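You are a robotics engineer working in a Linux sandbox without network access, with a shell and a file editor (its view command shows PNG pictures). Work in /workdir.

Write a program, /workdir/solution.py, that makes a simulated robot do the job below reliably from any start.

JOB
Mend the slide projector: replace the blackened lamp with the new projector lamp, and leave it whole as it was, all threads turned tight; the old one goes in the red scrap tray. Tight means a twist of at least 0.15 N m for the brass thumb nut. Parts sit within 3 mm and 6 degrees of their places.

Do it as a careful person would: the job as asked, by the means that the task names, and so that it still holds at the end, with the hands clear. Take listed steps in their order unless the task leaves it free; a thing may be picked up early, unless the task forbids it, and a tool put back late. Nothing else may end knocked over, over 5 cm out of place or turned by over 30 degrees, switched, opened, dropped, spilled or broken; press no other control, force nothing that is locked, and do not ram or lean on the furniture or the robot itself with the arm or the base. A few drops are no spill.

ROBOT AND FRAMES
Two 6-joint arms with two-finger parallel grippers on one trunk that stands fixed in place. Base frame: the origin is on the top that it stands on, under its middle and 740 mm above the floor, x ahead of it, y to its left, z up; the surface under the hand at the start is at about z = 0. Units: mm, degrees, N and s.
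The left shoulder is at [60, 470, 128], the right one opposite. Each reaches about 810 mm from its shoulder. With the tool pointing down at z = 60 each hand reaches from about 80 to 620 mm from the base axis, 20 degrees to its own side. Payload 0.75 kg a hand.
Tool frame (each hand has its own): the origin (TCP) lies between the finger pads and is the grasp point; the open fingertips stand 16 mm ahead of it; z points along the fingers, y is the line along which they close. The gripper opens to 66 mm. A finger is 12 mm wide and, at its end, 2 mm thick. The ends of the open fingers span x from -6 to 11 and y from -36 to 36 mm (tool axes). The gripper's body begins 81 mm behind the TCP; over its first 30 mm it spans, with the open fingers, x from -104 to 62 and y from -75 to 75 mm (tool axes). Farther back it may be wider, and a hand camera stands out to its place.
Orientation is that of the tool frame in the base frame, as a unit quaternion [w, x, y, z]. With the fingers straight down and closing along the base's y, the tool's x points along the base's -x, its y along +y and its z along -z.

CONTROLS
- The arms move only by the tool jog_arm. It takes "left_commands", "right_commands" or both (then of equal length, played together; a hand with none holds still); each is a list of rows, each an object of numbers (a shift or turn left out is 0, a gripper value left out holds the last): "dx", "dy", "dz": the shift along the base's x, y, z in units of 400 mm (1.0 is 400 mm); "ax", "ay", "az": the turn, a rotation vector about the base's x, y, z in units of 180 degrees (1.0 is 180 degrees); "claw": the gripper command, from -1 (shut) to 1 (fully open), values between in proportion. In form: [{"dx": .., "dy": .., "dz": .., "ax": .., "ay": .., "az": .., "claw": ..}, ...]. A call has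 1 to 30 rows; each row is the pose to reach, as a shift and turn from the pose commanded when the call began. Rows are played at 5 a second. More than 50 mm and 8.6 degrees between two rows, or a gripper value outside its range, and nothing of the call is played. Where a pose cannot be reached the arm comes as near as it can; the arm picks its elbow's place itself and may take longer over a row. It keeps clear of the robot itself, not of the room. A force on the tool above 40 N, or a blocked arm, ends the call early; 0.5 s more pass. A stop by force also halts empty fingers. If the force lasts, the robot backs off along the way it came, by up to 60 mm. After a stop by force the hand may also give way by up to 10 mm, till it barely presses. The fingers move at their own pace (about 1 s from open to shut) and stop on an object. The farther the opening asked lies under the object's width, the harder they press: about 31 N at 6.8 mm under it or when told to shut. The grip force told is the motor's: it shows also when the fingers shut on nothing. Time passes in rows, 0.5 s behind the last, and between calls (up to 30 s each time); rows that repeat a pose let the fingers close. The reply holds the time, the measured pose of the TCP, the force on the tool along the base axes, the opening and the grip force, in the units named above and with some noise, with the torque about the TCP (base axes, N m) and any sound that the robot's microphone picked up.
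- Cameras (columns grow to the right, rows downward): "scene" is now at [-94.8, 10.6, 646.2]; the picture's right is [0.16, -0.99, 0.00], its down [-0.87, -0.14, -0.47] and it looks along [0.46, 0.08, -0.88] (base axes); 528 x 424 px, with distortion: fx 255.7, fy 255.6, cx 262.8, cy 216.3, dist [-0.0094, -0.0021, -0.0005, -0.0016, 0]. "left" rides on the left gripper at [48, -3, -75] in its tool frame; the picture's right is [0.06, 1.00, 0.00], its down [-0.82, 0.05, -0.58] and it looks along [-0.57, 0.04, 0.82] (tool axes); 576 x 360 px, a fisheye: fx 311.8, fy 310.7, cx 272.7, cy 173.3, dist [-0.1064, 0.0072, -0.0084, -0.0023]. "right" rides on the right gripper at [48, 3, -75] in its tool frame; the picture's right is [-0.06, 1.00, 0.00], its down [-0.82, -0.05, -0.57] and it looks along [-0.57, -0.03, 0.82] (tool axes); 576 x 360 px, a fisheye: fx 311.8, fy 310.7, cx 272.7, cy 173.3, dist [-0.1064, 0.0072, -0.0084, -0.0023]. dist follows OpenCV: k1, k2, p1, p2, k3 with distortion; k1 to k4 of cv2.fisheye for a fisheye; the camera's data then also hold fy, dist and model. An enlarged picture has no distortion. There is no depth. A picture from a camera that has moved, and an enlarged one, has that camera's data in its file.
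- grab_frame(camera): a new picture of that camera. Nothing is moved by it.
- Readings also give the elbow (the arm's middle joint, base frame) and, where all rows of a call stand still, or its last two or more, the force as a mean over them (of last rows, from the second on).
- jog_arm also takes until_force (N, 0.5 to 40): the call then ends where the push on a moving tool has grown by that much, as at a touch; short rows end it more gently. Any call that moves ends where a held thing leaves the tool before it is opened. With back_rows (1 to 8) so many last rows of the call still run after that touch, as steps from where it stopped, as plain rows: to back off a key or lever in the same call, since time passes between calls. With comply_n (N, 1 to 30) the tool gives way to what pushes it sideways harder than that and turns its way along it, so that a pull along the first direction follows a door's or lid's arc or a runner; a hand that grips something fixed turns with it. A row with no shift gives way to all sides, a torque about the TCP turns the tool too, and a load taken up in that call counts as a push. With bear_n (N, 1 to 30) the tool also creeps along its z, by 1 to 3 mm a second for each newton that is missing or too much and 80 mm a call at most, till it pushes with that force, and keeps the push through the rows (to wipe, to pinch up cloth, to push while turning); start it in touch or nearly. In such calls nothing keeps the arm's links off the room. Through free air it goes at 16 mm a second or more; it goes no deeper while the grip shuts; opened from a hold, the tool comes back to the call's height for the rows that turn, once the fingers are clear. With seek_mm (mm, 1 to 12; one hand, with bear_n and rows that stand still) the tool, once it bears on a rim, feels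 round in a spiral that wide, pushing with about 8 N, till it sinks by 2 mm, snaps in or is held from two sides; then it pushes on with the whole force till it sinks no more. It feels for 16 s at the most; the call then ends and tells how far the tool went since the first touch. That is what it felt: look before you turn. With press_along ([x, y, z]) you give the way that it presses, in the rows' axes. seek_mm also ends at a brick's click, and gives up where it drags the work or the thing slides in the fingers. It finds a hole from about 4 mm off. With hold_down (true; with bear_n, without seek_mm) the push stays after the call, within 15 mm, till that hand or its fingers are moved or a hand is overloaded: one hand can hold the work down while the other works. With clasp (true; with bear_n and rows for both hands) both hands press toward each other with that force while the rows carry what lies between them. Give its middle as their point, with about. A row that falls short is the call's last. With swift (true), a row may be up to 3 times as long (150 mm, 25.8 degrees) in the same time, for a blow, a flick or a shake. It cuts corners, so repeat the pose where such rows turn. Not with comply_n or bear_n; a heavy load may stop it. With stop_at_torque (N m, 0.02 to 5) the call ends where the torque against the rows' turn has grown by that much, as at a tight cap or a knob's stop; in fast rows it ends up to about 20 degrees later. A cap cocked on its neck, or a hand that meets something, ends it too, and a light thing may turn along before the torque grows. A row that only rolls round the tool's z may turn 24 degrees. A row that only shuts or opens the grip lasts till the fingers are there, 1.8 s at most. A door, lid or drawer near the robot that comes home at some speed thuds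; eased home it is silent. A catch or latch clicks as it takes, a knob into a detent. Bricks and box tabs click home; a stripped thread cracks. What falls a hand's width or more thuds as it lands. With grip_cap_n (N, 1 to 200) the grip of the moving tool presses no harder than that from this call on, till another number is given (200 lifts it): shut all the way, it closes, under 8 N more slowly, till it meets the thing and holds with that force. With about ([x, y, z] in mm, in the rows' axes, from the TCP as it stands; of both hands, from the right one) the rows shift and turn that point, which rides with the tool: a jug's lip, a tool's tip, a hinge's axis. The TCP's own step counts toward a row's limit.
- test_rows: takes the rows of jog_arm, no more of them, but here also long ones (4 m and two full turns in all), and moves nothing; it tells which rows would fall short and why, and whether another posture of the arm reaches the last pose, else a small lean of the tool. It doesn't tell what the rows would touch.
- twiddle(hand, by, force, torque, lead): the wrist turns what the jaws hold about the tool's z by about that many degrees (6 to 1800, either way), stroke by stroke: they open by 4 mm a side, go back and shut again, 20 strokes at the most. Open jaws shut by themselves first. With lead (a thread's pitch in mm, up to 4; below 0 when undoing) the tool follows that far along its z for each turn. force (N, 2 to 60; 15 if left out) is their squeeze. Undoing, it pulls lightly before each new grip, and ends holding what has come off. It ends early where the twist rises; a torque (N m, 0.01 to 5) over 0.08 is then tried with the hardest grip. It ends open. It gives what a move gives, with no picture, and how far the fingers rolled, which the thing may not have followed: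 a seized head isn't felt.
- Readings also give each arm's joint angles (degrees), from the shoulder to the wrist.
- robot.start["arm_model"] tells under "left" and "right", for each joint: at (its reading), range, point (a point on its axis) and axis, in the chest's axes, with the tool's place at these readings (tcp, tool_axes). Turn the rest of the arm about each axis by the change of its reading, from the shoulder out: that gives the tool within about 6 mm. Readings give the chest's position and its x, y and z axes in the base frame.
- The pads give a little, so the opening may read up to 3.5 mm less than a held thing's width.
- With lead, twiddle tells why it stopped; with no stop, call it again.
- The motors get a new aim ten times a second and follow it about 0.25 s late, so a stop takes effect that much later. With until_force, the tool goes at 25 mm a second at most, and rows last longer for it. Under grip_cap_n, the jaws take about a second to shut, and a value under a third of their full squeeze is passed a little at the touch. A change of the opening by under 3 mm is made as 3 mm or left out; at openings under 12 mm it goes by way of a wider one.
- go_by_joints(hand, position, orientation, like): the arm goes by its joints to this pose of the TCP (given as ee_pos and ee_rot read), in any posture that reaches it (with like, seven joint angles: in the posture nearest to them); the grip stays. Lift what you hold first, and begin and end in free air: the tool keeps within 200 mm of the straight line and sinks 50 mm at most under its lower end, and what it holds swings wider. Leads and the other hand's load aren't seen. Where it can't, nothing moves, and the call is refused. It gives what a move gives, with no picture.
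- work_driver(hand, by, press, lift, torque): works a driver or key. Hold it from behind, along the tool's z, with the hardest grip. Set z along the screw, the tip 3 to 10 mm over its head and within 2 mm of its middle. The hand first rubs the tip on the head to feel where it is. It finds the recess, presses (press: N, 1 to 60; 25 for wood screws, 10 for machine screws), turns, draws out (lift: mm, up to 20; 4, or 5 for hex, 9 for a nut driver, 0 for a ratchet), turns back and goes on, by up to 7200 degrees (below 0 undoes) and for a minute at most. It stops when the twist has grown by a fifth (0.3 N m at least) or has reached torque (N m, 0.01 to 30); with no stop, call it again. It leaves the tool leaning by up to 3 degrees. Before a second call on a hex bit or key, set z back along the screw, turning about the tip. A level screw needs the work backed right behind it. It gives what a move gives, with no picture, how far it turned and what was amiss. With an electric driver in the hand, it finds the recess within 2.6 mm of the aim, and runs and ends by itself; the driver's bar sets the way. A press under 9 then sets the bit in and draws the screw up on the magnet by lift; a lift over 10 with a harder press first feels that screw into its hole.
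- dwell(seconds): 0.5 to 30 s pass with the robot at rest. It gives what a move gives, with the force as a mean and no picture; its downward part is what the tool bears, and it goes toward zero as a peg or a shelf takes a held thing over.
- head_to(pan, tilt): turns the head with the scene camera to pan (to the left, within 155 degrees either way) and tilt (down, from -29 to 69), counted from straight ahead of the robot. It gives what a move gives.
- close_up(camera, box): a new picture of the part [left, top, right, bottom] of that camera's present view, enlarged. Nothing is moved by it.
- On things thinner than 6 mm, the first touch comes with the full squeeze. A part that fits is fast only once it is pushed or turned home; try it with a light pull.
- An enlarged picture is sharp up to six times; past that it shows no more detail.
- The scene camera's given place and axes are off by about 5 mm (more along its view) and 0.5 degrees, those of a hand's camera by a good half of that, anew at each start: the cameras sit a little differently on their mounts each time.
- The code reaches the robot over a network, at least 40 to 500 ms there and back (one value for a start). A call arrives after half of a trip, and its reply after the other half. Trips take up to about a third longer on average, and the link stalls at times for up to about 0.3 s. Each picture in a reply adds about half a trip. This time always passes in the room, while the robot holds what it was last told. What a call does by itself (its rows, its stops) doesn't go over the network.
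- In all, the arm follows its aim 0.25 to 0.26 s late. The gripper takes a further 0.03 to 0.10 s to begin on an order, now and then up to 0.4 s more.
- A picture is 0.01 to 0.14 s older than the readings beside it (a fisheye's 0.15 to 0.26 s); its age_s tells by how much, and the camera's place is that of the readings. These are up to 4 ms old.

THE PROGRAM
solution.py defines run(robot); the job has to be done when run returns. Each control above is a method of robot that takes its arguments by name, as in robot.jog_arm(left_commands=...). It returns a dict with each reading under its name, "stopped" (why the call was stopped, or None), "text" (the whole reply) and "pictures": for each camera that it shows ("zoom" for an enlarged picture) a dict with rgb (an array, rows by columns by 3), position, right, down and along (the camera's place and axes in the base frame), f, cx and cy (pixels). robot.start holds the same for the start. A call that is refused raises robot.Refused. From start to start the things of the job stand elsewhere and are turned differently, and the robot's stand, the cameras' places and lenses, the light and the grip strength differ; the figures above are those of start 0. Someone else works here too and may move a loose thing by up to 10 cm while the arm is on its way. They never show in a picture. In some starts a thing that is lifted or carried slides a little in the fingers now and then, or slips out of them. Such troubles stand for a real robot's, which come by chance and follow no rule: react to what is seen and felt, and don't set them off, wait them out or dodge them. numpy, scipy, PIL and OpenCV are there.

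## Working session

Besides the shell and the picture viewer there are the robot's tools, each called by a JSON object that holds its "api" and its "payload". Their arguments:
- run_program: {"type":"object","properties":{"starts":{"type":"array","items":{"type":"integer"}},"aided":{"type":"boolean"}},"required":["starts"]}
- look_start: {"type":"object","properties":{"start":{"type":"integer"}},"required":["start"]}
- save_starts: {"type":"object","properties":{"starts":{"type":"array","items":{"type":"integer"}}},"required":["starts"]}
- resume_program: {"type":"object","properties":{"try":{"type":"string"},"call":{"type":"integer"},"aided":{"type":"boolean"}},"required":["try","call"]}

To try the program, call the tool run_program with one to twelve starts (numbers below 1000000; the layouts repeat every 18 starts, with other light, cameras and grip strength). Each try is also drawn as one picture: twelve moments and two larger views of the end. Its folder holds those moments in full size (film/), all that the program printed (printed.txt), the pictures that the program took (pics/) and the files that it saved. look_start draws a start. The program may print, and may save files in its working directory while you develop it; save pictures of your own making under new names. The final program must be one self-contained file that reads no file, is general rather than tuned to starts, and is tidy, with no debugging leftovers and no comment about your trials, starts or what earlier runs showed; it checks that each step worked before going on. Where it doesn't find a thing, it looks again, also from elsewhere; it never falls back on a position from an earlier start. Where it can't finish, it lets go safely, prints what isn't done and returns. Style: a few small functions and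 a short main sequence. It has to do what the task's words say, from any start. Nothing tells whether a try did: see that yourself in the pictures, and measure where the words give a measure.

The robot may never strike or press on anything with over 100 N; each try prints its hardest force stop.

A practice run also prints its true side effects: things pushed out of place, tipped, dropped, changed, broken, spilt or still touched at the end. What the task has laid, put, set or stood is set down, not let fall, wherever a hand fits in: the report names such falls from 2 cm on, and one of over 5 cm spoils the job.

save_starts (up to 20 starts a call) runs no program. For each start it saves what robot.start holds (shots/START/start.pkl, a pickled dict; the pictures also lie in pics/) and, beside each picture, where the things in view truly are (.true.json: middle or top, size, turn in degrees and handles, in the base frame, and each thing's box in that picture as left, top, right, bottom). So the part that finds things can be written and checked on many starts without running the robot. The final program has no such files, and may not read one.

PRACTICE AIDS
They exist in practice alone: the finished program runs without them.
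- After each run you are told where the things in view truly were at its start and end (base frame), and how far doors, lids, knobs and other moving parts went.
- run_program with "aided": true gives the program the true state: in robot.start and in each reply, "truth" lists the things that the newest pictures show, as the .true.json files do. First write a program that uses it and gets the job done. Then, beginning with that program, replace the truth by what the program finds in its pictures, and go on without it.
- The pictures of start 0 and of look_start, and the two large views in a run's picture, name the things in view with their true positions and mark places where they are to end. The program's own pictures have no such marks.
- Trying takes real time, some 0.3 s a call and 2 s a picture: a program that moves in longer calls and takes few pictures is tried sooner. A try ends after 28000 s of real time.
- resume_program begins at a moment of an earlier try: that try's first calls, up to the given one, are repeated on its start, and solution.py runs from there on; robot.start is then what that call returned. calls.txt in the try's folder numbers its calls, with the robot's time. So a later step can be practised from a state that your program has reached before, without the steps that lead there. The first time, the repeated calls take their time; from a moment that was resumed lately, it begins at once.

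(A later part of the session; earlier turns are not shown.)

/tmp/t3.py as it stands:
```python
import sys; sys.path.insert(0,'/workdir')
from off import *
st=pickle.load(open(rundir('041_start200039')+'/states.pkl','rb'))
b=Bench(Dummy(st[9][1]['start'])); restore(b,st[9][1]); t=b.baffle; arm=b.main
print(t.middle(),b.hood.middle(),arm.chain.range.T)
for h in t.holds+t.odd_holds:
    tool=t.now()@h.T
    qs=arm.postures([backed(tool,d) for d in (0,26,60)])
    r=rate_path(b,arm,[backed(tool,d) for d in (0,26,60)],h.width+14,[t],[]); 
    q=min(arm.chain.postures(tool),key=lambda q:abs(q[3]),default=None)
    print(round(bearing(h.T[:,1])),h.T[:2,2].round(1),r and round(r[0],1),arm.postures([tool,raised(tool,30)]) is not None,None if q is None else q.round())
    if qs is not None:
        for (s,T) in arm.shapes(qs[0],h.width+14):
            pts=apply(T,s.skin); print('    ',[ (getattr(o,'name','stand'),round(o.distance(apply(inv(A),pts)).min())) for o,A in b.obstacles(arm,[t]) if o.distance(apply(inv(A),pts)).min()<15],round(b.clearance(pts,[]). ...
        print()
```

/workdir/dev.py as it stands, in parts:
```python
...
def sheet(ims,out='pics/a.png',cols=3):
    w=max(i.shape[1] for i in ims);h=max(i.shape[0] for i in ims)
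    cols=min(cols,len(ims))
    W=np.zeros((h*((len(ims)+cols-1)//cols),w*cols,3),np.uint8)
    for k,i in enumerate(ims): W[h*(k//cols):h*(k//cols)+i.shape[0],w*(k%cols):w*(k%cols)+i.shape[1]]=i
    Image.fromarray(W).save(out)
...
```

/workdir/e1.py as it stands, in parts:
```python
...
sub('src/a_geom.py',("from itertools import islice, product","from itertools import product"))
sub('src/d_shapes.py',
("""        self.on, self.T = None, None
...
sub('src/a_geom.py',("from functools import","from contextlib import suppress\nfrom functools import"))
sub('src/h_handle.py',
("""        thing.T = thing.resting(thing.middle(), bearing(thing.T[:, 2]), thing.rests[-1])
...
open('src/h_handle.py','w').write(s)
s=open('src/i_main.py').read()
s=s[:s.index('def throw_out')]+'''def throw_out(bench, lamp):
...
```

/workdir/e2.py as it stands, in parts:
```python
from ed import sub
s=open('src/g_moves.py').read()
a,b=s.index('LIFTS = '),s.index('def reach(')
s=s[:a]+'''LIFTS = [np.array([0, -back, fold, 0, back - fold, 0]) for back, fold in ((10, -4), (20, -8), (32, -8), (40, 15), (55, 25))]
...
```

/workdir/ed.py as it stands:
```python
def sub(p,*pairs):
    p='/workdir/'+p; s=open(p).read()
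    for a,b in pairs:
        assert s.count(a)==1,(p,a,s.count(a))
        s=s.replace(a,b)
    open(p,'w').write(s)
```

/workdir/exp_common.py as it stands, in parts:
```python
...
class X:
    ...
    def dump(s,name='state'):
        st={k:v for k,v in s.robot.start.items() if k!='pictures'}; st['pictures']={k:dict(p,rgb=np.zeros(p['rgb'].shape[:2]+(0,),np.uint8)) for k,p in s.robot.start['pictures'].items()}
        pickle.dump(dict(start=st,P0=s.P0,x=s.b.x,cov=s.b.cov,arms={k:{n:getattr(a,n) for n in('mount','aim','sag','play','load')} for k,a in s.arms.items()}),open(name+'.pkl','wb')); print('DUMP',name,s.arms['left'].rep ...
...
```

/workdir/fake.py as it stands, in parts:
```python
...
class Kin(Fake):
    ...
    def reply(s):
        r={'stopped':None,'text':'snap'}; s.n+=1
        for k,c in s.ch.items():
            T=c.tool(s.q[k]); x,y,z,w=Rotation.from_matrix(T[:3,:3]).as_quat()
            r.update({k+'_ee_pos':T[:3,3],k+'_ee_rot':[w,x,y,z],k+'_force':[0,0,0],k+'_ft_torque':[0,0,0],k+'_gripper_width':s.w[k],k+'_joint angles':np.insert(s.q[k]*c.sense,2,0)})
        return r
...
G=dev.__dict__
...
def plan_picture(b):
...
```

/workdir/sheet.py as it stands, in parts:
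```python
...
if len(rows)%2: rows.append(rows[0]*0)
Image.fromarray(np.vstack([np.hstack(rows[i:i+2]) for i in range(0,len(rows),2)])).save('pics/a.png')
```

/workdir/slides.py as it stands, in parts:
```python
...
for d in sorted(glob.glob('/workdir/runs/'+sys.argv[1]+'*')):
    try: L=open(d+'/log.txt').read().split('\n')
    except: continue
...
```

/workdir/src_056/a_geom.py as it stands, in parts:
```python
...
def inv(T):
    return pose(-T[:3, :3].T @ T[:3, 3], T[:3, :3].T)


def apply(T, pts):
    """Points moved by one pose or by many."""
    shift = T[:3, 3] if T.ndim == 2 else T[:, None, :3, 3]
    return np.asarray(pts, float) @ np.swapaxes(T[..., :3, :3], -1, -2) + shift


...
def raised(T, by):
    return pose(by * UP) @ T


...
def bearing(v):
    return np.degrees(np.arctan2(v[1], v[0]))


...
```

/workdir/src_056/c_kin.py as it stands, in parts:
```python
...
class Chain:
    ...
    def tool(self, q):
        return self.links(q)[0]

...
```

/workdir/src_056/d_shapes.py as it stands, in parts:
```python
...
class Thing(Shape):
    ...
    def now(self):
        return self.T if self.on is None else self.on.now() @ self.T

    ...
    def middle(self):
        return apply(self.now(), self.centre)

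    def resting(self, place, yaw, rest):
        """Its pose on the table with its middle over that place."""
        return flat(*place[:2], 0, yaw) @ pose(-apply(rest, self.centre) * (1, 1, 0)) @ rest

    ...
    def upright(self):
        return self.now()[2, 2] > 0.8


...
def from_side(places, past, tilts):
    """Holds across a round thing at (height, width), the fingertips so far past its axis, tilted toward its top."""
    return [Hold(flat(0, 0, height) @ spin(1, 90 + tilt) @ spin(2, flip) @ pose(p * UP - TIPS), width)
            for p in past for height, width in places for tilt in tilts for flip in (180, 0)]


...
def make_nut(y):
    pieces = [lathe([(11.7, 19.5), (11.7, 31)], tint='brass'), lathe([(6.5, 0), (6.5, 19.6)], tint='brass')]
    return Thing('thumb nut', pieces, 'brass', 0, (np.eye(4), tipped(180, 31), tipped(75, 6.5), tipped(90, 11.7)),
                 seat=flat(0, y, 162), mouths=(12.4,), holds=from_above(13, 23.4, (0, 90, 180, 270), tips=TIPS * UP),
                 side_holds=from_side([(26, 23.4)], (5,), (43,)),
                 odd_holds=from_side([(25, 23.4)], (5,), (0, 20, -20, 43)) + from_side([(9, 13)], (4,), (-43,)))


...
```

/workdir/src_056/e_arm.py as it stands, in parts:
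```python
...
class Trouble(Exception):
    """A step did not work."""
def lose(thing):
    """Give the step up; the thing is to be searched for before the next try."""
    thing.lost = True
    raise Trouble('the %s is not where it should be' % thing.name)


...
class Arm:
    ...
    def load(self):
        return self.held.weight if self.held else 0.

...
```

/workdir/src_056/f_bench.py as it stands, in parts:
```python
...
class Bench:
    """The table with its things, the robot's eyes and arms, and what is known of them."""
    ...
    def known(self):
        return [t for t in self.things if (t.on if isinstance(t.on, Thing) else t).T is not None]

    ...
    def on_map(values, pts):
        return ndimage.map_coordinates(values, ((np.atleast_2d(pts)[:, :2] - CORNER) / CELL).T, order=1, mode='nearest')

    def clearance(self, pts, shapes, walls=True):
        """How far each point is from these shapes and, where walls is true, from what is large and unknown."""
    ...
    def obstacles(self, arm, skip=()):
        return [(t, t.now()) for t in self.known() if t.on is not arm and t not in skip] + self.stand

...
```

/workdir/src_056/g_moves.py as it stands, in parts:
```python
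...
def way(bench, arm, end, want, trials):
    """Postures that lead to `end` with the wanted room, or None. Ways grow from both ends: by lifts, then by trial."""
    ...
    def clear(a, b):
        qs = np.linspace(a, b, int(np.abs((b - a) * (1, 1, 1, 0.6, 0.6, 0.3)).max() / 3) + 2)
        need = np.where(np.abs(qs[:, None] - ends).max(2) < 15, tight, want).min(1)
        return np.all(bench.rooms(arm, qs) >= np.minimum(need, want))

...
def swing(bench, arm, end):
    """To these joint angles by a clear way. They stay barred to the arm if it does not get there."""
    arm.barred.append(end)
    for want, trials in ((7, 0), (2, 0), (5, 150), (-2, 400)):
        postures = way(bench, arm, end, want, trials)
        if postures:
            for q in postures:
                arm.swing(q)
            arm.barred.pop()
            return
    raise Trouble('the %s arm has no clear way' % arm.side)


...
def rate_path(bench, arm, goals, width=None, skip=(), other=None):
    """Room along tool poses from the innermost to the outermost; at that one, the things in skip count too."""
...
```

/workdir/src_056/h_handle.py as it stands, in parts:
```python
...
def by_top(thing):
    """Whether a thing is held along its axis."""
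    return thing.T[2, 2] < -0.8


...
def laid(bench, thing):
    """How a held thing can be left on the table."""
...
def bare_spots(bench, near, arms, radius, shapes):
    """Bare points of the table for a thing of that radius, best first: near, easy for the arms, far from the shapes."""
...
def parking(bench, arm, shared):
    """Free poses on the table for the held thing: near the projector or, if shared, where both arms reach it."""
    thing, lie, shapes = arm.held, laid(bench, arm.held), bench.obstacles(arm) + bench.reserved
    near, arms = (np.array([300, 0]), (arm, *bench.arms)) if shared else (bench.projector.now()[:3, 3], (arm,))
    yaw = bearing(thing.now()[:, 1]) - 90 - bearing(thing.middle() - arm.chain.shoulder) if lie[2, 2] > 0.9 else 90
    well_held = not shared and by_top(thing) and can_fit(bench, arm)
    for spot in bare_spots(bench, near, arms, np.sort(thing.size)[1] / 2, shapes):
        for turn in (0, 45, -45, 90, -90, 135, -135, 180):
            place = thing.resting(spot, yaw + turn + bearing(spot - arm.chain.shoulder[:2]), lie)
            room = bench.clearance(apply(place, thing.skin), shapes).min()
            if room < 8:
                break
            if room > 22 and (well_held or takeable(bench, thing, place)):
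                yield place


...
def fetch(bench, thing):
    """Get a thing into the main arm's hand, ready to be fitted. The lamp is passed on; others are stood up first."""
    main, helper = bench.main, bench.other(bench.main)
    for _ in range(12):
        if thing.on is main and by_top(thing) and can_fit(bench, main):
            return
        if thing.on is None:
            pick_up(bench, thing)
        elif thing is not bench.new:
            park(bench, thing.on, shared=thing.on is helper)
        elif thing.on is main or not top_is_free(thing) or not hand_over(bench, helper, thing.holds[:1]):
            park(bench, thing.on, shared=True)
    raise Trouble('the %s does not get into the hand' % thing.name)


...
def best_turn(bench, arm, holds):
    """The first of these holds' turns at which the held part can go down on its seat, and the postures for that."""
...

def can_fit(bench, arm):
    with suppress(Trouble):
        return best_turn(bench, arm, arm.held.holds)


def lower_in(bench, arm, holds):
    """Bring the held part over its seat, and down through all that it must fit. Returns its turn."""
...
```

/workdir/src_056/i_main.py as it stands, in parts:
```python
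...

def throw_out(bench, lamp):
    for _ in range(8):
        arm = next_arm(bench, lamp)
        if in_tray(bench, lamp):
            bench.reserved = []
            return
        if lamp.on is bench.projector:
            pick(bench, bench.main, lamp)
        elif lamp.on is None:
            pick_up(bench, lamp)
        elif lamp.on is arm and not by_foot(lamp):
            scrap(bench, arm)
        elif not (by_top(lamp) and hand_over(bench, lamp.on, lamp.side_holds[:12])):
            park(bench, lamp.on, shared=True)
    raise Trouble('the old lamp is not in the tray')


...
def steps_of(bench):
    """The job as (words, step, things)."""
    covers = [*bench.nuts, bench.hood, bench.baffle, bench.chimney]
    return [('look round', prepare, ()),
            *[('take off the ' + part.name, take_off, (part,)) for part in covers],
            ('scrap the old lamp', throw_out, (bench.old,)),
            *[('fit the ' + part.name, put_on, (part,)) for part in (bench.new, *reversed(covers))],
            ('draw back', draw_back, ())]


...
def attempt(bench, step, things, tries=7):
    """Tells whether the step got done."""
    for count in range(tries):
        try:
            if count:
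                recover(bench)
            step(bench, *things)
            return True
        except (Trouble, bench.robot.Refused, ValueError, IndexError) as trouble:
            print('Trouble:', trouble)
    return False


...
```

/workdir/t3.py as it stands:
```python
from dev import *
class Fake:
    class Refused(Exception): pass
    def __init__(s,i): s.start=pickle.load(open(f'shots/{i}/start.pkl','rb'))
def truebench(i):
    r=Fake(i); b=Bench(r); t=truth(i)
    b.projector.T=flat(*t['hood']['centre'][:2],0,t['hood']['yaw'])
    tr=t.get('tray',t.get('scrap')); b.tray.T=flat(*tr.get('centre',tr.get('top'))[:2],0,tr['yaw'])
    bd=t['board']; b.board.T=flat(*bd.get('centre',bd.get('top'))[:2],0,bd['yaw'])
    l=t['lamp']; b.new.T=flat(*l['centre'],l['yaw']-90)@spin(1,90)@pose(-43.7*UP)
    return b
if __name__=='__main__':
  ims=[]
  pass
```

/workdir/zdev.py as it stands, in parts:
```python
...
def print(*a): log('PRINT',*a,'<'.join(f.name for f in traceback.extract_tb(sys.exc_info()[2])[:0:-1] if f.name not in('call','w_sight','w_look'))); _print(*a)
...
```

```bash
cd /workdir && cat fake.py; cat fake2.py | head -60
```

```text
"""Kinematic dry run of the planner on the saved layouts."""
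from t3 import *
import dev,traceback
class Kin(Fake):
    def __init__(s,i):
        super().__init__(i); s.n=0; s.b=None
        s.ch={k:Chain(s.start,k) for k in('left','right')}
        s.q={k:np.array(s.start[k+'_joint angles'])[s.ch[k].real]*s.ch[k].sense for k in s.ch}
        s.aim={k:s.ch[k].tool(s.q[k]) for k in s.ch}; s.w={k:66. for k in s.ch}; s.swings=0
    def reply(s):
        r={'stopped':None,'text':'snap'}; s.n+=1
        for k,c in s.ch.items():
            T=c.tool(s.q[k]); x,y,z,w=Rotation.from_matrix(T[:3,:3]).as_quat()
            r.update({k+'_ee_pos':T[:3,3],k+'_ee_rot':[w,x,y,z],k+'_force':[0,0,0],k+'_ft_torque':[0,0,0],k+'_gripper_width':s.w[k],k+'_joint angles':np.insert(s.q[k]*c.sense,2,0)})
        return r
    def jog_arm(s,**kw):
        k='left' if 'left_commands' in kw else 'right'; rows=kw[k+'_commands']; A=s.aim[k]; prev=np.zeros(6)
        assert 1<=len(rows)<=30
        for r in rows:
            v=np.array([r['dx']*400,r['dy']*400,r['dz']*400,r['ax']*180,r['ay']*180,r['az']*180])
            assert norm((v-prev)[:3])<50; prev=v
            s.aim[k]=moved(A,v); s.q[k]=s.ch[k].near(s.aim[k],s.q[k]);  s.q[k]=s.ch[k].near(s.aim[k],s.q[k])
            if 'claw' in r: s.w[k]=max((r['claw']+1)*33,s.want if r['claw']==-1 else 0)
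        return s.reply()
    def go_by_joints(s,hand,position,orientation,like):
        s.q[hand]=np.array(like)[s.ch[hand].real]*s.ch[hand].sense; s.aim[hand]=s.ch[hand].tool(s.q[hand]); s.swings+=1; return s.reply()
G=dev.__dict__
og=Arm.grasp
def grasp(a,t,w): a.robot.want=w; return og(a,t,w)
Arm.grasp=grasp
Arm.adapt=lambda a:None
of=Arm.feel
Arm.feel=lambda a,goal,way,give,beyond=0,step=0:(a.go(goal),0)[1]
Bench.look=lambda *a,**k:1.
Bench.sight=lambda *a,**k:None
Bench.sight_fingers=lambda *a,**k:None
Bench.spot=lambda *a,**k:True
Head.wide=lambda h:h.lens
G['tighten']=lambda *a:1
osn=spin_nut
def sn(arm,nut,by,**k): osn(arm,nut,by,**k); return True
G['spin_nut']=sn
oc=choose; LOG=[]
def choose_(options,rate,what,*a):
    n=[0]; best=[-99]
    def r(o):
        n[0]+=1; x=rate(o)
        if x: best[0]=max(best[0],x[0])
        return x
    try: return oc(options,r,what,*a)
    finally:
        if -99<best[0]<0 and n[0]>8: LOG.append(f'{what[:24]}:{n[0]}/{best[0]:.0f}')
G['choose']=choose_
ow=way
def way_(b,a,e,want,trials):
    t=time.time(); r=ow(b,a,e,want,trials)
    if r and want<7: LOG.append(f'way{want}/{len(r)}/{time.time()-t:.0f}s')
    return r
G['way']=way_
def dry(i,draw=False):
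    r=Kin(i); r.want=23.4; tb=truebench(i); b=Bench(r)
    for a in b.arms: a.lag.gains[:]=0
    for t,u in zip(b.things,tb.things): t.T=u.T
    t0=time.time(); LOG.clear(); im=None
    try:
        for what,f,args in steps_of(b):
            r.want=23.4; f(b,*args)
            if f is throw_out or (f is take_off and args[0] is b.chimney): im=plan_picture(b)
        res='ok'
    except Trouble as e: print(''.join(traceback.format_tb(e.__traceback__)[-3:])); res=f'FAIL {what}: {e}'; im=plan_picture(b)
    print(i,b.main.side,res,'calls',r.n,'swings',r.swings,'t',round(time.time()-t0),[l for l in LOG],flush=True)
    return im
def plan_picture(b):
    im=cv2.resize(np.dstack([b.to_wall==0,b.bare>0,b.bare*0]).astype(np.uint8)*100,None,fx=3,fy=3,interpolation=0)
    def dr(s,T,c):
        for lo,hi in s.boxes:
            p=(apply(T,list(product(*zip(lo,hi))))[:,:2]-CORNER)/CELL*3+1
            cv2.polylines(im,[cv2.convexHull(p[:,::-1].round().astype(np.int32))],True,c,1)
    for s,T in b.reserved: dr(s,T,(90,90,90))
    for s,T in b.stand: dr(s,T,(0,0,255))
    for t in b.known(): dr(t,t.now(),(255,255,0) if t.on is None and t.seat is not None else (255,255,255))
    return im[::-1,::-1][30:-50,40:-40]
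if __name__=='__main__':
    ims=[dry(int(i)) for i in sys.argv[2:]]
    sheet(ims,sys.argv[1],5)
"""Dry run with every part shoved before it is fetched."""
from fake import *
import copy
G['choose']=oc; G['way']=ow
N={}; ONLY=os.environ.get("ONLY")
for nm in ('park','hand_over','look_over'):
    def w(f,nm=nm):
        def g(*a,**k): N[nm]=N.get(nm,0)+1; return f(*a,**k)
        return g
    G[nm]=w(G[nm])
def shove(b,t,R):
    for _ in range(100):
        a=R.uniform(0,360); d=R.uniform(40,100); p=t.middle()+d*np.array([np.cos(np.radians(a)),np.sin(np.radians(a)),0])
        rest=t.rests[0]; yaw=bearing(t.T[:,0 if t.upright() else 2])+R.normal(0,25)
        if len(t.rests)>1 and R.uniform()<.6: rest=t.rests[R.integers(1,len(t.rests))]; yaw=R.uniform(0,360)
        T=t.resting(p,yaw,rest); pts=apply(T,t.skin)
        if b.clearance(pts,b.obstacles(None,[t])+[(o,o.now()) for o in b.known() if o is not t]).min()>3 and b.on_map(b.to_wall,p)>30: t.T=T; return
def many(i,seeds):
    r=Kin(i); r.want=23.4; tb=truebench(i); b0=Bench(r)
    for a in b0.arms: a.lag.gains[:]=0
    for t,u in zip(b0.things,tb.things): t.T=u.T
    for what,f,args in steps_of(b0)[:7]: b0.robot.want=23.4; f(b0,*args)
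    out=[]
    for s in seeds:
        b=copy.deepcopy(b0); R=np.random.default_rng(s*100+i)
        for what,f,args in steps_of(b)[7:13]:
            if ONLY and args[0].name[:3] not in ONLY: args[0].on,args[0].T=b.projector,args[0].seat; continue
            t=args[0]; shove(b,t,R); N.clear(); t0=time.time(); was=(t.middle().round(),t.now()[2,2].round(1)); snap=copy.deepcopy(b)
            try: b.robot.want=23.4; f(b,*args); out.append(f"{t.name[:3]}{'' if was[1]>.9 else was[1]}:{N.get('park',0)}")
            except Trouble as e:
                print('  FAIL',i,s,t.name,was,e,'<'.join(x.name for x in traceback.extract_tb(e.__traceback__)[:0:-1]),N,round(time.time()-t0),flush=True)
                pickle.dump(snap,open(f'/tmp/fail_{i}_{s}_{b.things.index(t)}.pkl','wb'))
                for a in b.arms: a.held=None; a.barred=[]
                t.on,t.T=b.projector,t.seat
    print(i,' '.join(out),flush=True)
if __name__=='__main__':
    for i in sys.argv[2:]: many(int(i),eval(sys.argv[1]))
```

```bash
cd /workdir && cat > fake3.py <<'E'
"""Dry run with random slips: fake3.py 'range(3)' layouts.."""
from fake import *
G['choose']=oc; G['way']=ow
S={}
oj=Kin.jog_arm
def jog(s,**kw):
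    r=oj(s,**kw); k='left' if 'left_commands' in kw else 'right'; a=s.b.arms[k=='right']
    if a.held and len(kw[k+'_commands'])>2 and S['n']<3 and S['R'].uniform()<float(os.environ.get('P',.03)) and a.held.middle()[2]>60:
        S['n']+=1; s.w[k]=0.; S['fell'][a.held]=1; S['log'].append(f"slip {a.held.name[:5]}@{S['step']}"); return s.reply()
    return r
Kin.jog_arm=jog
def spot(b,eye,t,near=None,view=None):
    if S.get('fell',{}).pop(t,0):
        R=S['R']; p0=t.middle()
        for n in range(300):
            p=p0+np.r_[R.normal(0,15+n/2,2),0]; rest=t.rests[0]; yaw=bearing(t.T[:,0 if t.upright() else 2])+R.normal(0,25)
            if len(t.rests)>1 and R.uniform()<.6: rest=t.rests[R.integers(1,len(t.rests))]; yaw=R.uniform(0,360)
            T=t.resting(p,yaw,rest); pts=apply(T,t.skin)
            if b.clearance(pts,b.stand+[(o,o.now()) for o in b.known() if o is not t]).min()>1 and b.on_map(b.to_wall,p)>10: break
        t.T=T; S['log'].append(f"{t.middle()[:2].round()}{T[2,2]:.1f}")
    return True
Bench.spot=spot
N={}
op=park
def park_(*a,**k): N['park']=N.get('park',0)+1; return op(*a,**k)
G['park']=park_
G['print']=lambda *a: S['log'].append(str(a[-1])[:45]) if 'not where' not in str(a[-1]) else None
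def one(i,seed):
    r=Kin(i); r.want=23.4; r.Refused=type('R',(Exception,),{}); tb=truebench(i); b=r.b=Bench(r)
    S.update(n=0,R=np.random.default_rng(seed*100+i),fell={},log=[]); N.clear(); t0=time.time()
    for a in b.arms: a.lag.gains[:]=0
    for t,u in zip(b.things,tb.things): t.T=u.T
    res='ok'
    for S['step'],(what,f,args) in enumerate(steps_of(b)):
        def g(b,*a):
            if not any(x.held for x in b.arms): r.want=23.4
            return f(b,*a)
        if not attempt(b,g,args): res='FAIL '+what; b.robot=None; break
    import builtins; builtins.print(i,seed,res,'parks',N.get('park'),'t',round(time.time()-t0),S['log'] if res!='ok' or os.environ.get('V') else len(S['log']),flush=True)
if __name__=='__main__':
    for i in sys.argv[2:]:
        for seed in eval(sys.argv[1]): one(int(i),seed)
E
cat dev.py | head -20; (V=1 timeout 500 python3 fake3.py 'range(8)' 17 > o1.txt 2>&1 &  V=1 timeout 500 python3 fake3.py 'range(8)' 4 > o2.txt 2>&1; wait); cut -c1-330 o1.txt o2.txt
```

```text
import json,pickle,glob,os,sys,time
from PIL import Image
for _f in sorted(glob.glob('/workdir/src/[a-y]_*.py')): exec(compile(open(_f).read(),_f,'exec'))
np.set_printoptions(precision=2,suppress=True,linewidth=200)
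def loadpic(path):
    path=path.replace('.png','')
    d=json.load(open(path+'.json')); d['rgb']=np.array(Image.open(path+'.png').convert('RGB'))
    return View(d)
def crop(im,box,scale,grid=20):
    if isinstance(im,str): im=np.array(Image.open(im).convert('RGB'))
    l,t,r,b=box
    c=cv2.resize(im[t:b,l:r],None,fx=scale,fy=scale,interpolation=cv2.INTER_CUBIC)
    if grid:
      for x in range((l//grid+1)*grid,r,grid):
        X=int((x-l+.5)*scale); cv2.line(c,(X,0),(X,8),(255,255,0),1); cv2.putText(c,str(x),(X-10,20),0,.35,(255,255,0))
      for y in range((t//grid+1)*grid,b,grid):
        Y=int((y-t+.5)*scale); cv2.line(c,(0,Y),(8,Y),(255,255,0),1); cv2.putText(c,str(y),(10,Y+4),0,.35,(255,255,0))
    return c
def overlay(view,things,scale=1.5,step=4,gain=1.0,used=None):
    im=cv2.resize(np.clip(view.rgb*gain,0,255).astype(np.uint8),None,fx=scale,fy=scale,interpolation=cv2.INTER_CUBIC)
17 0 ok parks 6 t 13 ['slip hood@3', 'slip heat @4', '[277. 120.]-1.0', 'slip hood@10']
17 1 ok parks 5 t 17 ['slip hood@3', '[-19. 273.]1.0', 'slip old l@6', '[117. 281.]0.0']
17 2 FAIL fit the hood parks 5 t 38 ['slip hood@3', 'slip hood@3', '[-31. 279.]0.0', 'slip chimn@8', '[ 11. 104.]1.0', 'the hood does not get into the hand', 'the hood does not get into the hand', 'the hood does not get into the hand', 'the hood does not get into the hand', 'the hood does not get into the hand', 'the hood does n
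17 3 ok parks 5 t 11 []
17 4 ok parks 5 t 11 []
17 5 FAIL fit the heat baffle parks 5 t 10 ['slip hood@3', 'slip heat @9', 'there is no room to take the heat baffle', 'there is no room to take the heat baffle', 'there is no room to take the heat baffle', 'there is no room to take the heat baffle', 'there is no room to take the heat baffle', 'there is no room to take the heat 
17 6 FAIL fit the hood parks 5 t 57 ['slip thumb@1', 'slip hood@3', '[-21. 281.]0.0', 'the hood does not get into the hand', 'the hood does not get into the hand', 'the hood does not get into the hand', 'the hood does not get into the hand', 'the hood does not get into the hand', 'the hood does not get into the hand', 'the hood 
17 7 ok parks 5 t 10 ['slip heat @9']
4 0 ok parks 6 t 12 []
4 1 ok parks 6 t 12 []
4 2 FAIL fit the hood parks 6 t 15 ['slip thumb@1', '[ 47. 168.]1.0', 'slip hood@10', '[-64. 265.]0.0', 'the hood does not get into the hand', 'the hood does not get into the hand', 'the hood does not get into the hand', 'the hood does not get into the hand', 'the hood does not get into the hand', 'the hood does not get into the
4 3 FAIL fit the hood parks 6 t 67 ['slip thumb@2', 'slip thumb@2', '[ -4. 130.]0.0', 'slip hood@3', '[-76. 168.]0.0', 'the hood does not get into the hand', 'the hood does not get into the hand', 'the hood does not get into the hand', 'the hood does not get into the hand', 'the hood does not get into the hand', 'the hood does n
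4 4 ok parks 6 t 12 ['slip hood@3', '[ -1. 128.]1.0', 'slip old l@6', 'slip hood@10']
4 5 ok parks 6 t 12 ['slip thumb@1', 'slip thumb@1', 'slip new l@7', '[293. -25.]0.0']
4 6 ok parks 7 t 12 ['slip thumb@1', 'slip thumb@1', 'slip hood@3']
4 7 ok parks 6 t 12 ['slip new l@7', '[304.   5.]0.0']
```

```bash
cd /workdir && python3 - <<'E'
from ed import sub
sub('src/g_moves.py',('''    """To these joint angles by a clear way. They stay barred to the arm if it does not get there."""
    arm.barred.append(end)
    for want, trials in ((7, 0), (2, 0), (5, 150), (-2, 400)):
        postures = way(bench, arm, end, want, trials)
        if postures:
            for q in postures:
                arm.swing(q)
            arm.barred.pop()
            return
    raise Trouble('the %s arm has no clear way' % arm.side)
''','''    """To these joint angles by a clear way. If the arm is kept from them, they are barred to it for a while."""
    held, ways = arm.held, (way(bench, arm, end, *effort) for effort in ((7, 0), (2, 0), (5, 150), (-2, 400)))
    try:
        postures = next(filter(None, ways), None)
        if not postures:
            raise Trouble('the %s arm has no clear way' % arm.side)
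        for q in postures:
            arm.swing(q)
    except Trouble:
        if arm.held is held:
            arm.barred.append(end)
        raise
'''))
sub('src/i_main.py',('''    for count in range(tries):
        try:
''','''    for count in range(tries):
        for arm in bench.arms:
            arm.barred = arm.barred if count % 3 else []
        try:
'''))
sub('fake3.py',("S['log'] if res!='ok' or os.environ.get('V') else len(S['log'])","list(dict.fromkeys(S['log'])) if res!='ok' or os.environ.get('V') else len(S['log'])"))
sub('fake3.py',("if not attempt(b,g,args): res='FAIL '+what; b.robot=None; break","""if not attempt(b,g,args,4): res='FAIL '+what; r.Refused=None; pickle.dump(b,open(f'/tmp/f3_{i}_{seed}.pkl','wb')); break"""))
E
(timeout 570 python3 fake3.py 'range(8)' 17 0 2 6 > o1.txt 2>&1 &  timeout 570 python3 fake3.py 'range(8)' 4 8 9 12 > o2.txt 2>&1; wait); grep -hv " ok " o1.txt o2.txt | cut -c1-300; cat o1.txt o2.txt | grep -c " ok "
```

```text
17 2 FAIL fit the hood parks 5 t 25 ['slip hood@3', '[-31. 279.]0.0', 'slip chimn@8', '[ 11. 104.]1.0', 'the hood does not get into the hand']
17 6 FAIL fit the hood parks 5 t 35 ['slip thumb@1', 'slip hood@3', '[-21. 281.]0.0', 'the hood does not get into the hand']
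0 6 FAIL fit the thumb nut parks 5 t 66 ['slip thumb@1', '[ 97. 247.]1.0', 'slip chimn@5', 'the thumb nut does not get into the hand']
0 7 FAIL fit the chimney parks 8 t 246 ['slip old l@6', 'slip chimn@8', '[ 54. 234.]-1.0', 'there is no room to put the chimney down']
4 2 FAIL fit the hood parks 6 t 12 ['slip thumb@1', '[ 47. 168.]1.0', 'slip hood@10', '[-64. 265.]0.0', 'the hood does not get into the hand']
4 3 FAIL fit the hood parks 6 t 41 ['slip thumb@2', '[ -4. 130.]0.0', 'slip hood@3', '[-76. 168.]0.0', 'the hood does not get into the hand']
8 2 FAIL fit the hood parks 8 t 19 ['slip hood@10', '[149. -58.]0.0', 'there is no room to put the hood down']
8 7 FAIL scrap the old lamp parks 5 t 116 ['slip old l@6', '[ 187. -148.]0.0', 'the old lamp is not in the tray']
41
```

```bash
cd /workdir && for f in runs/0[3-5]*/log.txt; do grep -B1 -H "PRINT.*not where" $f | grep -v '^--' | sed -e 's/^runs\///; s/\/log.txt//' | cut -c1-150 | paste - - | sed -e 's/ln\[.*PRINT Trouble://' ; done | cut -c1-220 | tail -50; cat runs/04[89]*/printed.txt | sort | uniq -c | sort -rn | head -20
```

```text
033_start31-DROP thumb nut [124. 154. 208.] v [  6. -17.  -0.] ['heard: thud']	033_start31:PRINT Trouble: the thumb nut is not where it should be lose<drop_now<drop_test
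033_start31-DROP thumb nut [169. 222. 161.] v [-1. -5. -0.] ['heard: thud']	033_start31:PRINT Trouble: the thumb nut is not where it should be lose<drop_now<drop_test
033_start31-DROP chimney [ 89. 165. 253.] v [  9. -12.  -0.] ['heard: thud']	033_start31:PRINT Trouble: the chimney is not where it should be lose<drop_now<drop_test
033_start31-DROP heat baffle [329. 327. 171.] v [ -8. -11.  -0.] ['heard: thud']	033_start31:PRINT Trouble: the heat baffle is not where it should be lose<drop_now<drop_test
033_start31-DROP new lamp [183.  91. 333.] v [-8. -3. -0.] ['heard: crash']	033_start31:PRINT Trouble: the new lamp is not where it should be lose<drop_now<drop_test
033_start31-DROP hood [206. 228. 287.] v [ -4. -12.  -0.] ['heard: thud']	033_start31:PRINT Trouble: the hood is not where it should be lose<drop_now<drop_test
034_start1007-400.8 r swing<swing<hand_over B[206.4 -64.  135.3]  the new lamp is not where it should be lose<by_joints<swing<swing<hand_over<fetch<put_on
034_start1007-539.0 l go<lift_out<pick B[281.  540.2  49.6]  the heat baffle is not where it should be lose<rows<go<lift_out<pick<pick_up<fetch<put_on
038_start200029-287.2 l go<lift_out<pick P[  1.9   1.5 334.4]  the hood is not where it should be lose<rows<go<lift_out<pick<take_off
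041_start200039-529.9 l swing<swing<lower_in B[216.3 494.2 148.7]  the heat baffle is not where it should be lose<by_joints<swing<swing<lower_in<seat<put_on
042_start300013-309.6 l swing<swing<put B[170.4  53.8 215.7]  the heat baffle is not where it should be lose<by_joints<swing<swing<put<park<take_off
042_start300022-  FIT20 r sight<onto_nut<unscrew 0.84 n493 0.1s cam [-2.6  6.5 -4.7  0.2  0.3  0.6] | thumb nut 0.53 [-0.  -2.5  0.2 -1.9 -1.8 -0.1] |	042_start300022:PRINT Trouble: the thumb nut is not where it should b
044_start300009-DROP hood [-33. 188. 277.] v [ 15. -10.  -0.] ['heard: thud']	044_start300009:PRINT Trouble: the hood is not where it should be lose<drop_now<drop_test
045_start300010-DROP hood [ -6. 201. 256.] v [ 7. -7. -0.] ['heard: thud']	045_start300010:PRINT Trouble: the hood is not where it should be lose<drop_now<drop_test
046_start400020-  FIT20 l sight<onto_nut<unscrew 0.79 n538 0.1s cam [ 0.   7.2 -5.5 -0.2 -0.3  0.2] | thumb nut 0.49 [-1.7  1.7  0.9  3.   1.2 -0.1] |	046_start400020:PRINT Trouble: the thumb nut is not where it should b
052_start500015-258.8 l go<lift_out<pick P[  2.    0.2 239.5]  the hood is not where it should be lose<rows<go<lift_out<pick<take_off
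052_start600015-  FIT20 l sight<onto_nut<unscrew 0.85 n587 0.1s cam [-0.8  3.8 -2.3 -0.1 -0.1 -0. ] | thumb nut 0.55 [-2.8  2.6  2.7  3.6 -0.5  0. ] |	052_start600015:PRINT Trouble: the thumb nut is not where it should b
052_start600015-722.8 l swing<swing<lower_in B[-145.2  309.6  245.6]  the hood is not where it should be lose<by_joints<swing<swing<lower_in<seat<put_on
     17 Done.
      9 Trouble: the new lamp is not to be found
      4 Trouble: there is no room to fit the hood
      4 Trouble: the thumb nut does not get into the hand
      3 Trouble: the thumb nut is not where it should be
      2 Trouble: the thumb nut is not to be found
      2 Trouble: the left arm was stopped: stopped (left hand): the force on the tool passed its limit at 40 N (the readings are from after the stop); the commanded pose is now the measured one
      2 Trouble: the hood is not where it should be
      2 Trouble: the heat baffle is not where it should be
      2 Not done: fit the thumb nut, fit the thumb nut, draw back
      2 Not done: fit the new lamp, fit the chimney, fit the heat baffle, fit the hood, fit the thumb nut, fit the thumb nut, draw back
      1 Trouble: the old lamp is not where it should be
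      1 Trouble: the new lamp is not where it should be
      1 Trouble: the chimney is not where it should be
      1 Not done: fit the hood, fit the thumb nut, fit the thumb nut, draw back
```

```bash
cd /workdir && cat > t16.py <<'E'
from fake3 import *
import builtins
ims=[]
for f in sys.argv[1:]:
    b=pickle.load(open(f'/tmp/f3_{f}.pkl','rb')); im=np.ascontiguousarray(plan_picture(b)); im=cv2.resize(im,None,fx=1.3,fy=1.3); cv2.putText(im,f,(5,15),0,.5,(255,255,255)); ims.append(im)
    builtins.print(f,b.main.side,[(t.name[:5],t.middle().round().tolist(),t.now()[:3,2].round(1).tolist(),getattr(t.on,'side','')) for t in b.things if t.on is not b.projector and t is not b.board])
sheet(ims,'pics/a.png',3)
E
python3 t16.py 0_6 0_7 8_2 8_7 4_2 17_2
```

```text
0_6 left [('proje', [149.0, 98.0, 87.0], [0.0, 0.0, 1.0], ''), ('thumb', [97.0, 247.0, 16.0], [0.0, 0.0, 1.0], ''), ('old l', [260.0, 330.0, 18.0], [0.5, 0.9, 0.0], ''), ('scrap', [260.0, 330.0, 15.0], [0.0, 0.0, 1.0], '')]
0_7 left [('proje', [149.0, 98.0, 87.0], [0.0, 0.0, 1.0], ''), ('thumb', [-0.0, 140.0, 15.0], [0.0, 0.0, 1.0], ''), ('thumb', [-0.0, 240.0, 15.0], [0.0, 0.0, 1.0], ''), ('hood', [380.0, 140.0, 72.0], [0.0, -0.0, 1.0], ''), ('heat ', [80.0, 300.0, 8.0], [-0.0, 0.0, 1.0], ''), ('chimn', [54.0, 234.0, 130.0], [0.0, 0.0, -1.0], 'left'), ('old l', [260.0, 330.0, 18.0], [0.5, 0.9, 0.0], ''), ('scrap', [260.0, 330.0, 15.0], [0.0, 0.0, 1.0], '')]
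8_2 right [('proje', [290.0, 12.0, 87.0], [0.0, 0.0, 1.0], ''), ('thumb', [340.0, -180.0, 15.0], [-0.0, -0.0, 1.0], ''), ('thumb', [240.0, -200.0, 15.0], [-0.0, -0.0, 1.0], ''), ('hood', [336.0, 470.0, 327.0], [-0.9, 0.0, 0.5], 'left'), ('old l', [44.0, -164.0, 18.0], [-0.9, -0.5, 0.0], ''), ('scrap', [41.0, -166.0, 15.0], [0.0, 0.0, 1.0], '')]
8_7 right [('proje', [290.0, 12.0, 87.0], [0.0, 0.0, 1.0], ''), ('thumb', [340.0, -180.0, 15.0], [-0.0, -0.0, 1.0], ''), ('thumb', [240.0, -200.0, 15.0], [-0.0, -0.0, 1.0], ''), ('hood', [160.0, -60.0, 72.0], [-0.0, 0.0, 1.0], ''), ('heat ', [240.0, -300.0, 8.0], [-0.0, -0.0, 1.0], ''), ('chimn', [160.0, -200.0, 50.0], [-0.0, -0.0, 1.0], ''), ('old l', [187.0, -148.0, 18.0], [1.0, 0.3, 0.0], ''), ('new l', [316.0, 172.0, 16.0], [-0.8, 0.6, 0.0], ''), ('scrap', [41.0, -166.0, 15.0], [0.0, 0.0, 1.0], '')]
4_2 left [('proje', [184.0, 91.0, 87.0], [0.0, 0.0, 1.0], ''), ('thumb', [47.0, 168.0, 16.0], [0.0, 0.0, 1.0], ''), ('thumb', [-40.0, 120.0, 15.0], [0.0, 0.0, 1.0], ''), ('hood', [-64.0, 265.0, 47.0], [0.2, 1.0, 0.0], ''), ('old l', [-2.0, -199.0, 18.0], [0.7, 0.8, 0.0], ''), ('scrap', [-4.0, -202.0, 15.0], [0.0, 0.0, 1.0], '')]
17_2 left [('proje', [160.0, 111.0, 87.0], [0.0, 0.0, 1.0], ''), ('thumb', [-0.0, 180.0, 15.0], [0.0, 0.0, 1.0], ''), ('thumb', [340.0, 160.0, 15.0], [-0.0, 0.0, 1.0], ''), ('hood', [-31.0, 279.0, 47.0], [-0.7, -0.7, 0.0], ''), ('old l', [226.0, 348.0, 18.0], [0.6, 0.8, 0.0], ''), ('scrap', [226.0, 348.0, 15.0], [0.0, 0.0, 1.0], '')]
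```

View /workdir/pics/a.png

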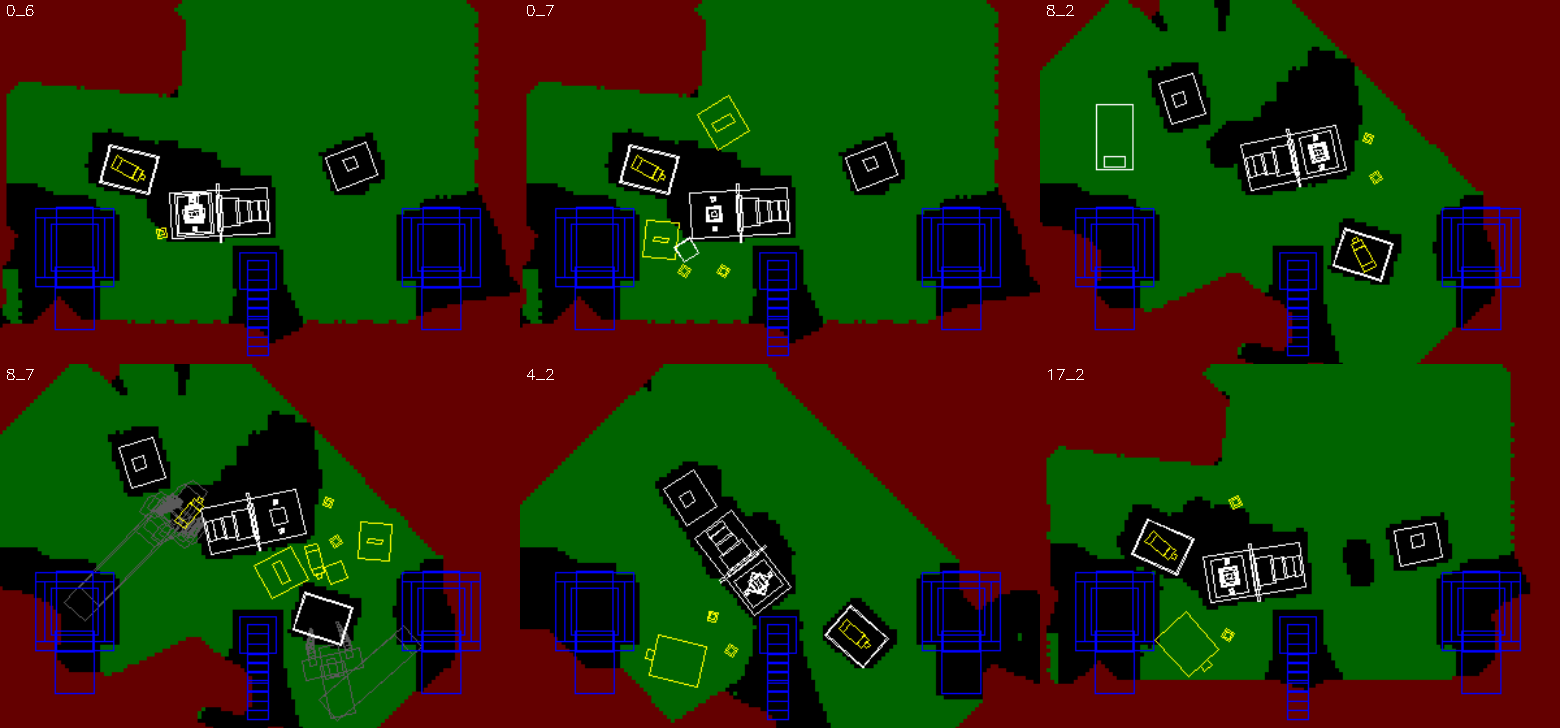

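```bash
cd /workdir && python3 - <<'E'
from ed import sub
sub('src/d_shapes.py',("odd_holds=from_side([(25, 23.4)], (5,), (0, 20, -20, 43)) + from_side([(9, 13)], (4,), (-43,)))",
 "odd_holds=from_side([(25, 23.4)], (5,), (0, 20, -20, 43, 58, 70)) +\n                 from_side([(9, 13)], (4,), (-43,)))"))
sub('src/h_handle.py',('''def can_fit(bench, arm):
    with suppress(Trouble):
        return best_turn(bench, arm, arm.held.holds)
''','''def can_fit(bench, arm):
    """Whether the held part can go on its seat as it is held. A nut has to be in line with the wrist."""
    if by_top(arm.held) and (arm.held not in bench.nuts or arm.held.T[2, 2] < -0.98):
        with suppress(Trouble):
            return best_turn(bench, arm, arm.held.holds)
'''),("well_held = not shared and by_top(thing) and can_fit(bench, arm)","well_held = not shared and can_fit(bench, arm)"),
("if thing.on is main and by_top(thing) and can_fit(bench, main):","if thing.on is main and can_fit(bench, main):"))
sub('src/i_main.py',('''def throw_out(bench, lamp):
''','''def throw_out(bench, lamp, can_wait=False):
    """Get the lamp into the tray. If it can wait, it may stay on the table till there is more room round it."""
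'''),("""    raise Trouble('the old lamp is not in the tray')""","""    if not (can_wait and lamp.on is None):
        raise Trouble('the old lamp is not in the tray')"""),
("""            ('scrap the old lamp', throw_out, (bench.old,)),
            *[('fit the ' + part.name, put_on, (part,)) for part in (bench.new, *reversed(covers))],
""","""            ('take out the old lamp', throw_out, (bench.old, True)),
            *[('fit the ' + part.name, put_on, (part,)) for part in (bench.new, *reversed(covers))],
            ('scrap the old lamp', throw_out, (bench.old,)),
"""),('"""The job as (words, step, things)."""','"""The job as (words, step, its arguments)."""'))
E
grep -n "things" src/i_main.py
(timeout 570 python3 fake3.py 'range(8)' 0 1 3 5 7 > o1.txt 2>&1 &  timeout 570 python3 fake3.py 'range(8)' 8 10 11 13 > o2.txt 2>&1; wait); grep -hv " ok " o1.txt o2.txt | cut -c1-300; cat o1.txt o2.txt | grep -c " ok "
```

```text
98:    for thing in bench.things:
104:def attempt(bench, step, things, tries=7):
112:            step(bench, *things)
132:    for i, (_, step, things) in enumerate(steps):
133:        if not attempt(bench, step, things):
0 7 FAIL fit the chimney parks 8 t 246 ['slip old l@6', 'slip chimn@8', '[ 54. 234.]-1.0', 'there is no room to put the chimney down']
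1 2 FAIL fit the hood parks 7 t 28 ['slip hood@3', '[ -8. 241.]0.0', 'slip chimn@5', '[140. 174.]-1.0', 'the hood does not get into the hand']
1 6 FAIL fit the hood parks 5 t 26 ['slip thumb@1', '[152. 162.]1.0', 'slip hood@3', '[ -9. 237.]0.0', 'the hood does not get into the hand']
8 2 FAIL fit the hood parks 8 t 17 ['slip hood@10', '[149. -58.]0.0', 'there is no room to put the hood down']
46
```

```bash
cd /workdir && cat > t17.py <<'E'
from fake3 import *
import builtins; P=builtins.print
for f in sys.argv[1:]:
    b=pickle.load(open(f'/tmp/f3_{f}.pkl','rb')); arm=[a for a in b.arms if a.held][0]; t=arm.held
    P(f,arm.side,t.name,'inhand',t.T.round(2),'q',arm.q.round(),arm.barred)
    shared=arm is not b.main
    lie=laid(b,t); P('tool in lie',(lie@inv(t.T)).round(2))
    shapes=b.obstacles(arm)+b.reserved; P('reserved',len(b.reserved))
    near,arms=(np.array([300,0]),(arm,*b.arms)) if shared else (b.projector.now()[:3,3],(arm,))
    sp=bare_spots(b,near,arms,np.sort(t.size)[1]/2,shapes); P('spots',len(sp))
    n=0
    for place in parking(b,arm,shared):
        n+=1; tool=place@inv(t.T); r=rate_path(b,arm,[tool,raised(tool,45)],skip=[t],width=arm.span)
        if n<6 or r: P(place[:3,3].round(),tool[:3,2].round(1),r and r[0])
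        if n>60: break
    P('n',n)
E
timeout 400 python3 t17.py 0_7 8_2 2>&1 | head -70
```

```text
0_7 left chimney inhand [[ -0.71   0.     0.71 -22.96]
 [  0.    -1.     0.    -0.  ]
 [  0.71   0.     0.71 -17.66]
 [  0.     0.     0.     1.  ]] q [  54.  -25.  141.   47.   74. -111.] []
tool in lie [[ 0.71  0.    0.71 28.72]
 [ 0.   -1.    0.   -0.  ]
 [ 0.71 -0.   -0.71 26.75]
 [ 0.    0.    0.    1.  ]]
reserved 0
spots 403
[395. 252.  23.] [-0.2  0.7 -0.7] -40.0090532701571
[392. 231.  23.] [-0.2  0.7 -0.7] -48.555575141482564
[334. 517.  23.] [-0.5 -0.5 -0.7] -12.0
[298. 530.  23.] [ 0.  -0.7 -0.7] -12.0
[357. 446.  23.] [-0.5  0.5 -0.7] -12.0
[354. 517.  23.] [-0.5 -0.5 -0.7] -12.0
[318. 530.  23.] [ 0.  -0.7 -0.7] -12.0
[374. 423.  23.] [-0.5  0.5 -0.7] -12.0
[377. 494.  23.] [-0.5 -0.5 -0.7] -12.0
[342. 510.  23.] [-0.  -0.7 -0.7] -12.0
[394. 423.  23.] [-0.5  0.5 -0.7] -12.0
[410. 458.  23.] [-0.7  0.  -0.7] -12.0
[397. 494.  23.] [-0.5 -0.5 -0.7] -12.0
[362. 510.  23.] [-0.  -0.7 -0.7] -12.0
[399. 387.  23.] [-0.3 -0.7 -0.7] -12.0
[331. 540.  23.] [-0.4 -0.6 -0.7] -12.0
[294. 550.  23.] [ 0.1 -0.7 -0.7] -12.0
[377. 446.  23.] [-0.5  0.5 -0.7] -12.0
[374. 517.  23.] [-0.5 -0.5 -0.7] -12.0
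[338. 530.  23.] [ 0.  -0.7 -0.7] -12.0
[354. 423.  23.] [-0.5  0.5 -0.7] -12.0
[412. 401.  23.] [-0.5  0.5 -0.7] -12.0
[419. 472.  23.] [-0.5 -0.5 -0.7] -12.0
[385. 490.  23.] [-0.1 -0.7 -0.7] -12.0
[351. 539.  23.] [-0.4 -0.6 -0.7] -12.0
[314. 550.  23.] [ 0.1 -0.7 -0.7] -12.0
[397. 446.  23.] [-0.5  0.5 -0.7] -12.0
[410. 482.  23.] [-0.7 -0.  -0.7] -12.0
[394. 517.  23.] [-0.5 -0.5 -0.7] -12.0
[358. 530.  23.] [ 0.  -0.7 -0.7] -12.0
[328. 562.  23.] [-0.4 -0.6 -0.7] -12.0
[290. 569.  23.] [ 0.1 -0.7 -0.7] -12.0
[372. 539.  23.] [-0.4 -0.6 -0.7] -12.0
[335. 550.  23.] [ 0.1 -0.7 -0.7] -12.0
[414. 423.  23.] [-0.5  0.5 -0.7] -12.0
[430. 458.  23.] [-0.7  0.  -0.7] -12.0
[417. 494.  23.] [-0.5 -0.5 -0.7] -12.0
[382. 510.  23.] [-0.  -0.7 -0.7] -12.0
[348. 562.  23.] [-0.4 -0.6 -0.7] -12.0
[311. 569.  23.] [ 0.1 -0.7 -0.7] -12.0
[417. 446.  23.] [-0.5  0.5 -0.7] -12.0
[430. 482.  23.] [-0.7 -0.  -0.7] -12.0
[414. 517.  23.] [-0.5 -0.5 -0.7] -12.0
[378. 530.  23.] [ 0.  -0.7 -0.7] -12.0
[410. 505.  23.] [-0.7 -0.1 -0.7] -12.0
[392. 539.  23.] [-0.4 -0.5 -0.7] -12.0
[355. 550.  23.] [ 0.1 -0.7 -0.7] -12.0
[314. 517.  23.] [-0.5 -0.5 -0.7] -12.0
[278. 530.  23.] [ 0.  -0.7 -0.7] -12.0
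[389. 529.  23.] [-0.7 -0.1 -0.7] -12.0
[369. 561.  23.] [-0.4 -0.6 -0.7] -12.0
[331. 569.  23.] [ 0.1 -0.7 -0.7] -12.0
[324. 584.  23.] [-0.3 -0.6 -0.7] -12.0
[286. 588.  23.] [ 0.2 -0.7 -0.7] -12.0
[412. 539.  23.] [-0.5 -0.5 -0.7] -12.0
[375. 550.  23.] [ 0.1 -0.7 -0.7] -12.0
[345. 584.  23.] [-0.4 -0.6 -0.7] -12.0
[307. 589.  23.] [ 0.2 -0.7 -0.7] -12.0
[410. 528.  23.] [-0.7 -0.1 -0.7] -12.0
[389. 561.  23.] [-0.4 -0.6 -0.7] -12.0
```

```bash
cd /workdir && python3 - <<'E'
from ed import sub
sub('src/i_main.py',("def attempt(bench, step, things, tries=7):","def attempt(bench, step, arguments, tries=7):"),("step(bench, *things)","step(bench, *arguments)"),("for i, (_, step, things) in enumerate(steps):","for i, (_, step, arguments) in enumerate(steps):"),("if not attempt(bench, step, things):","if not attempt(bench, step, arguments):"))
E
python3 mk.py final && python3 unused.py; awk 'length>120' solution.py | wc -l; cp solution.py final_057.py; rm -rf src_057; cp -r src src_057
```

```text
default never changed throw_out can_wait
241 functions
0
```

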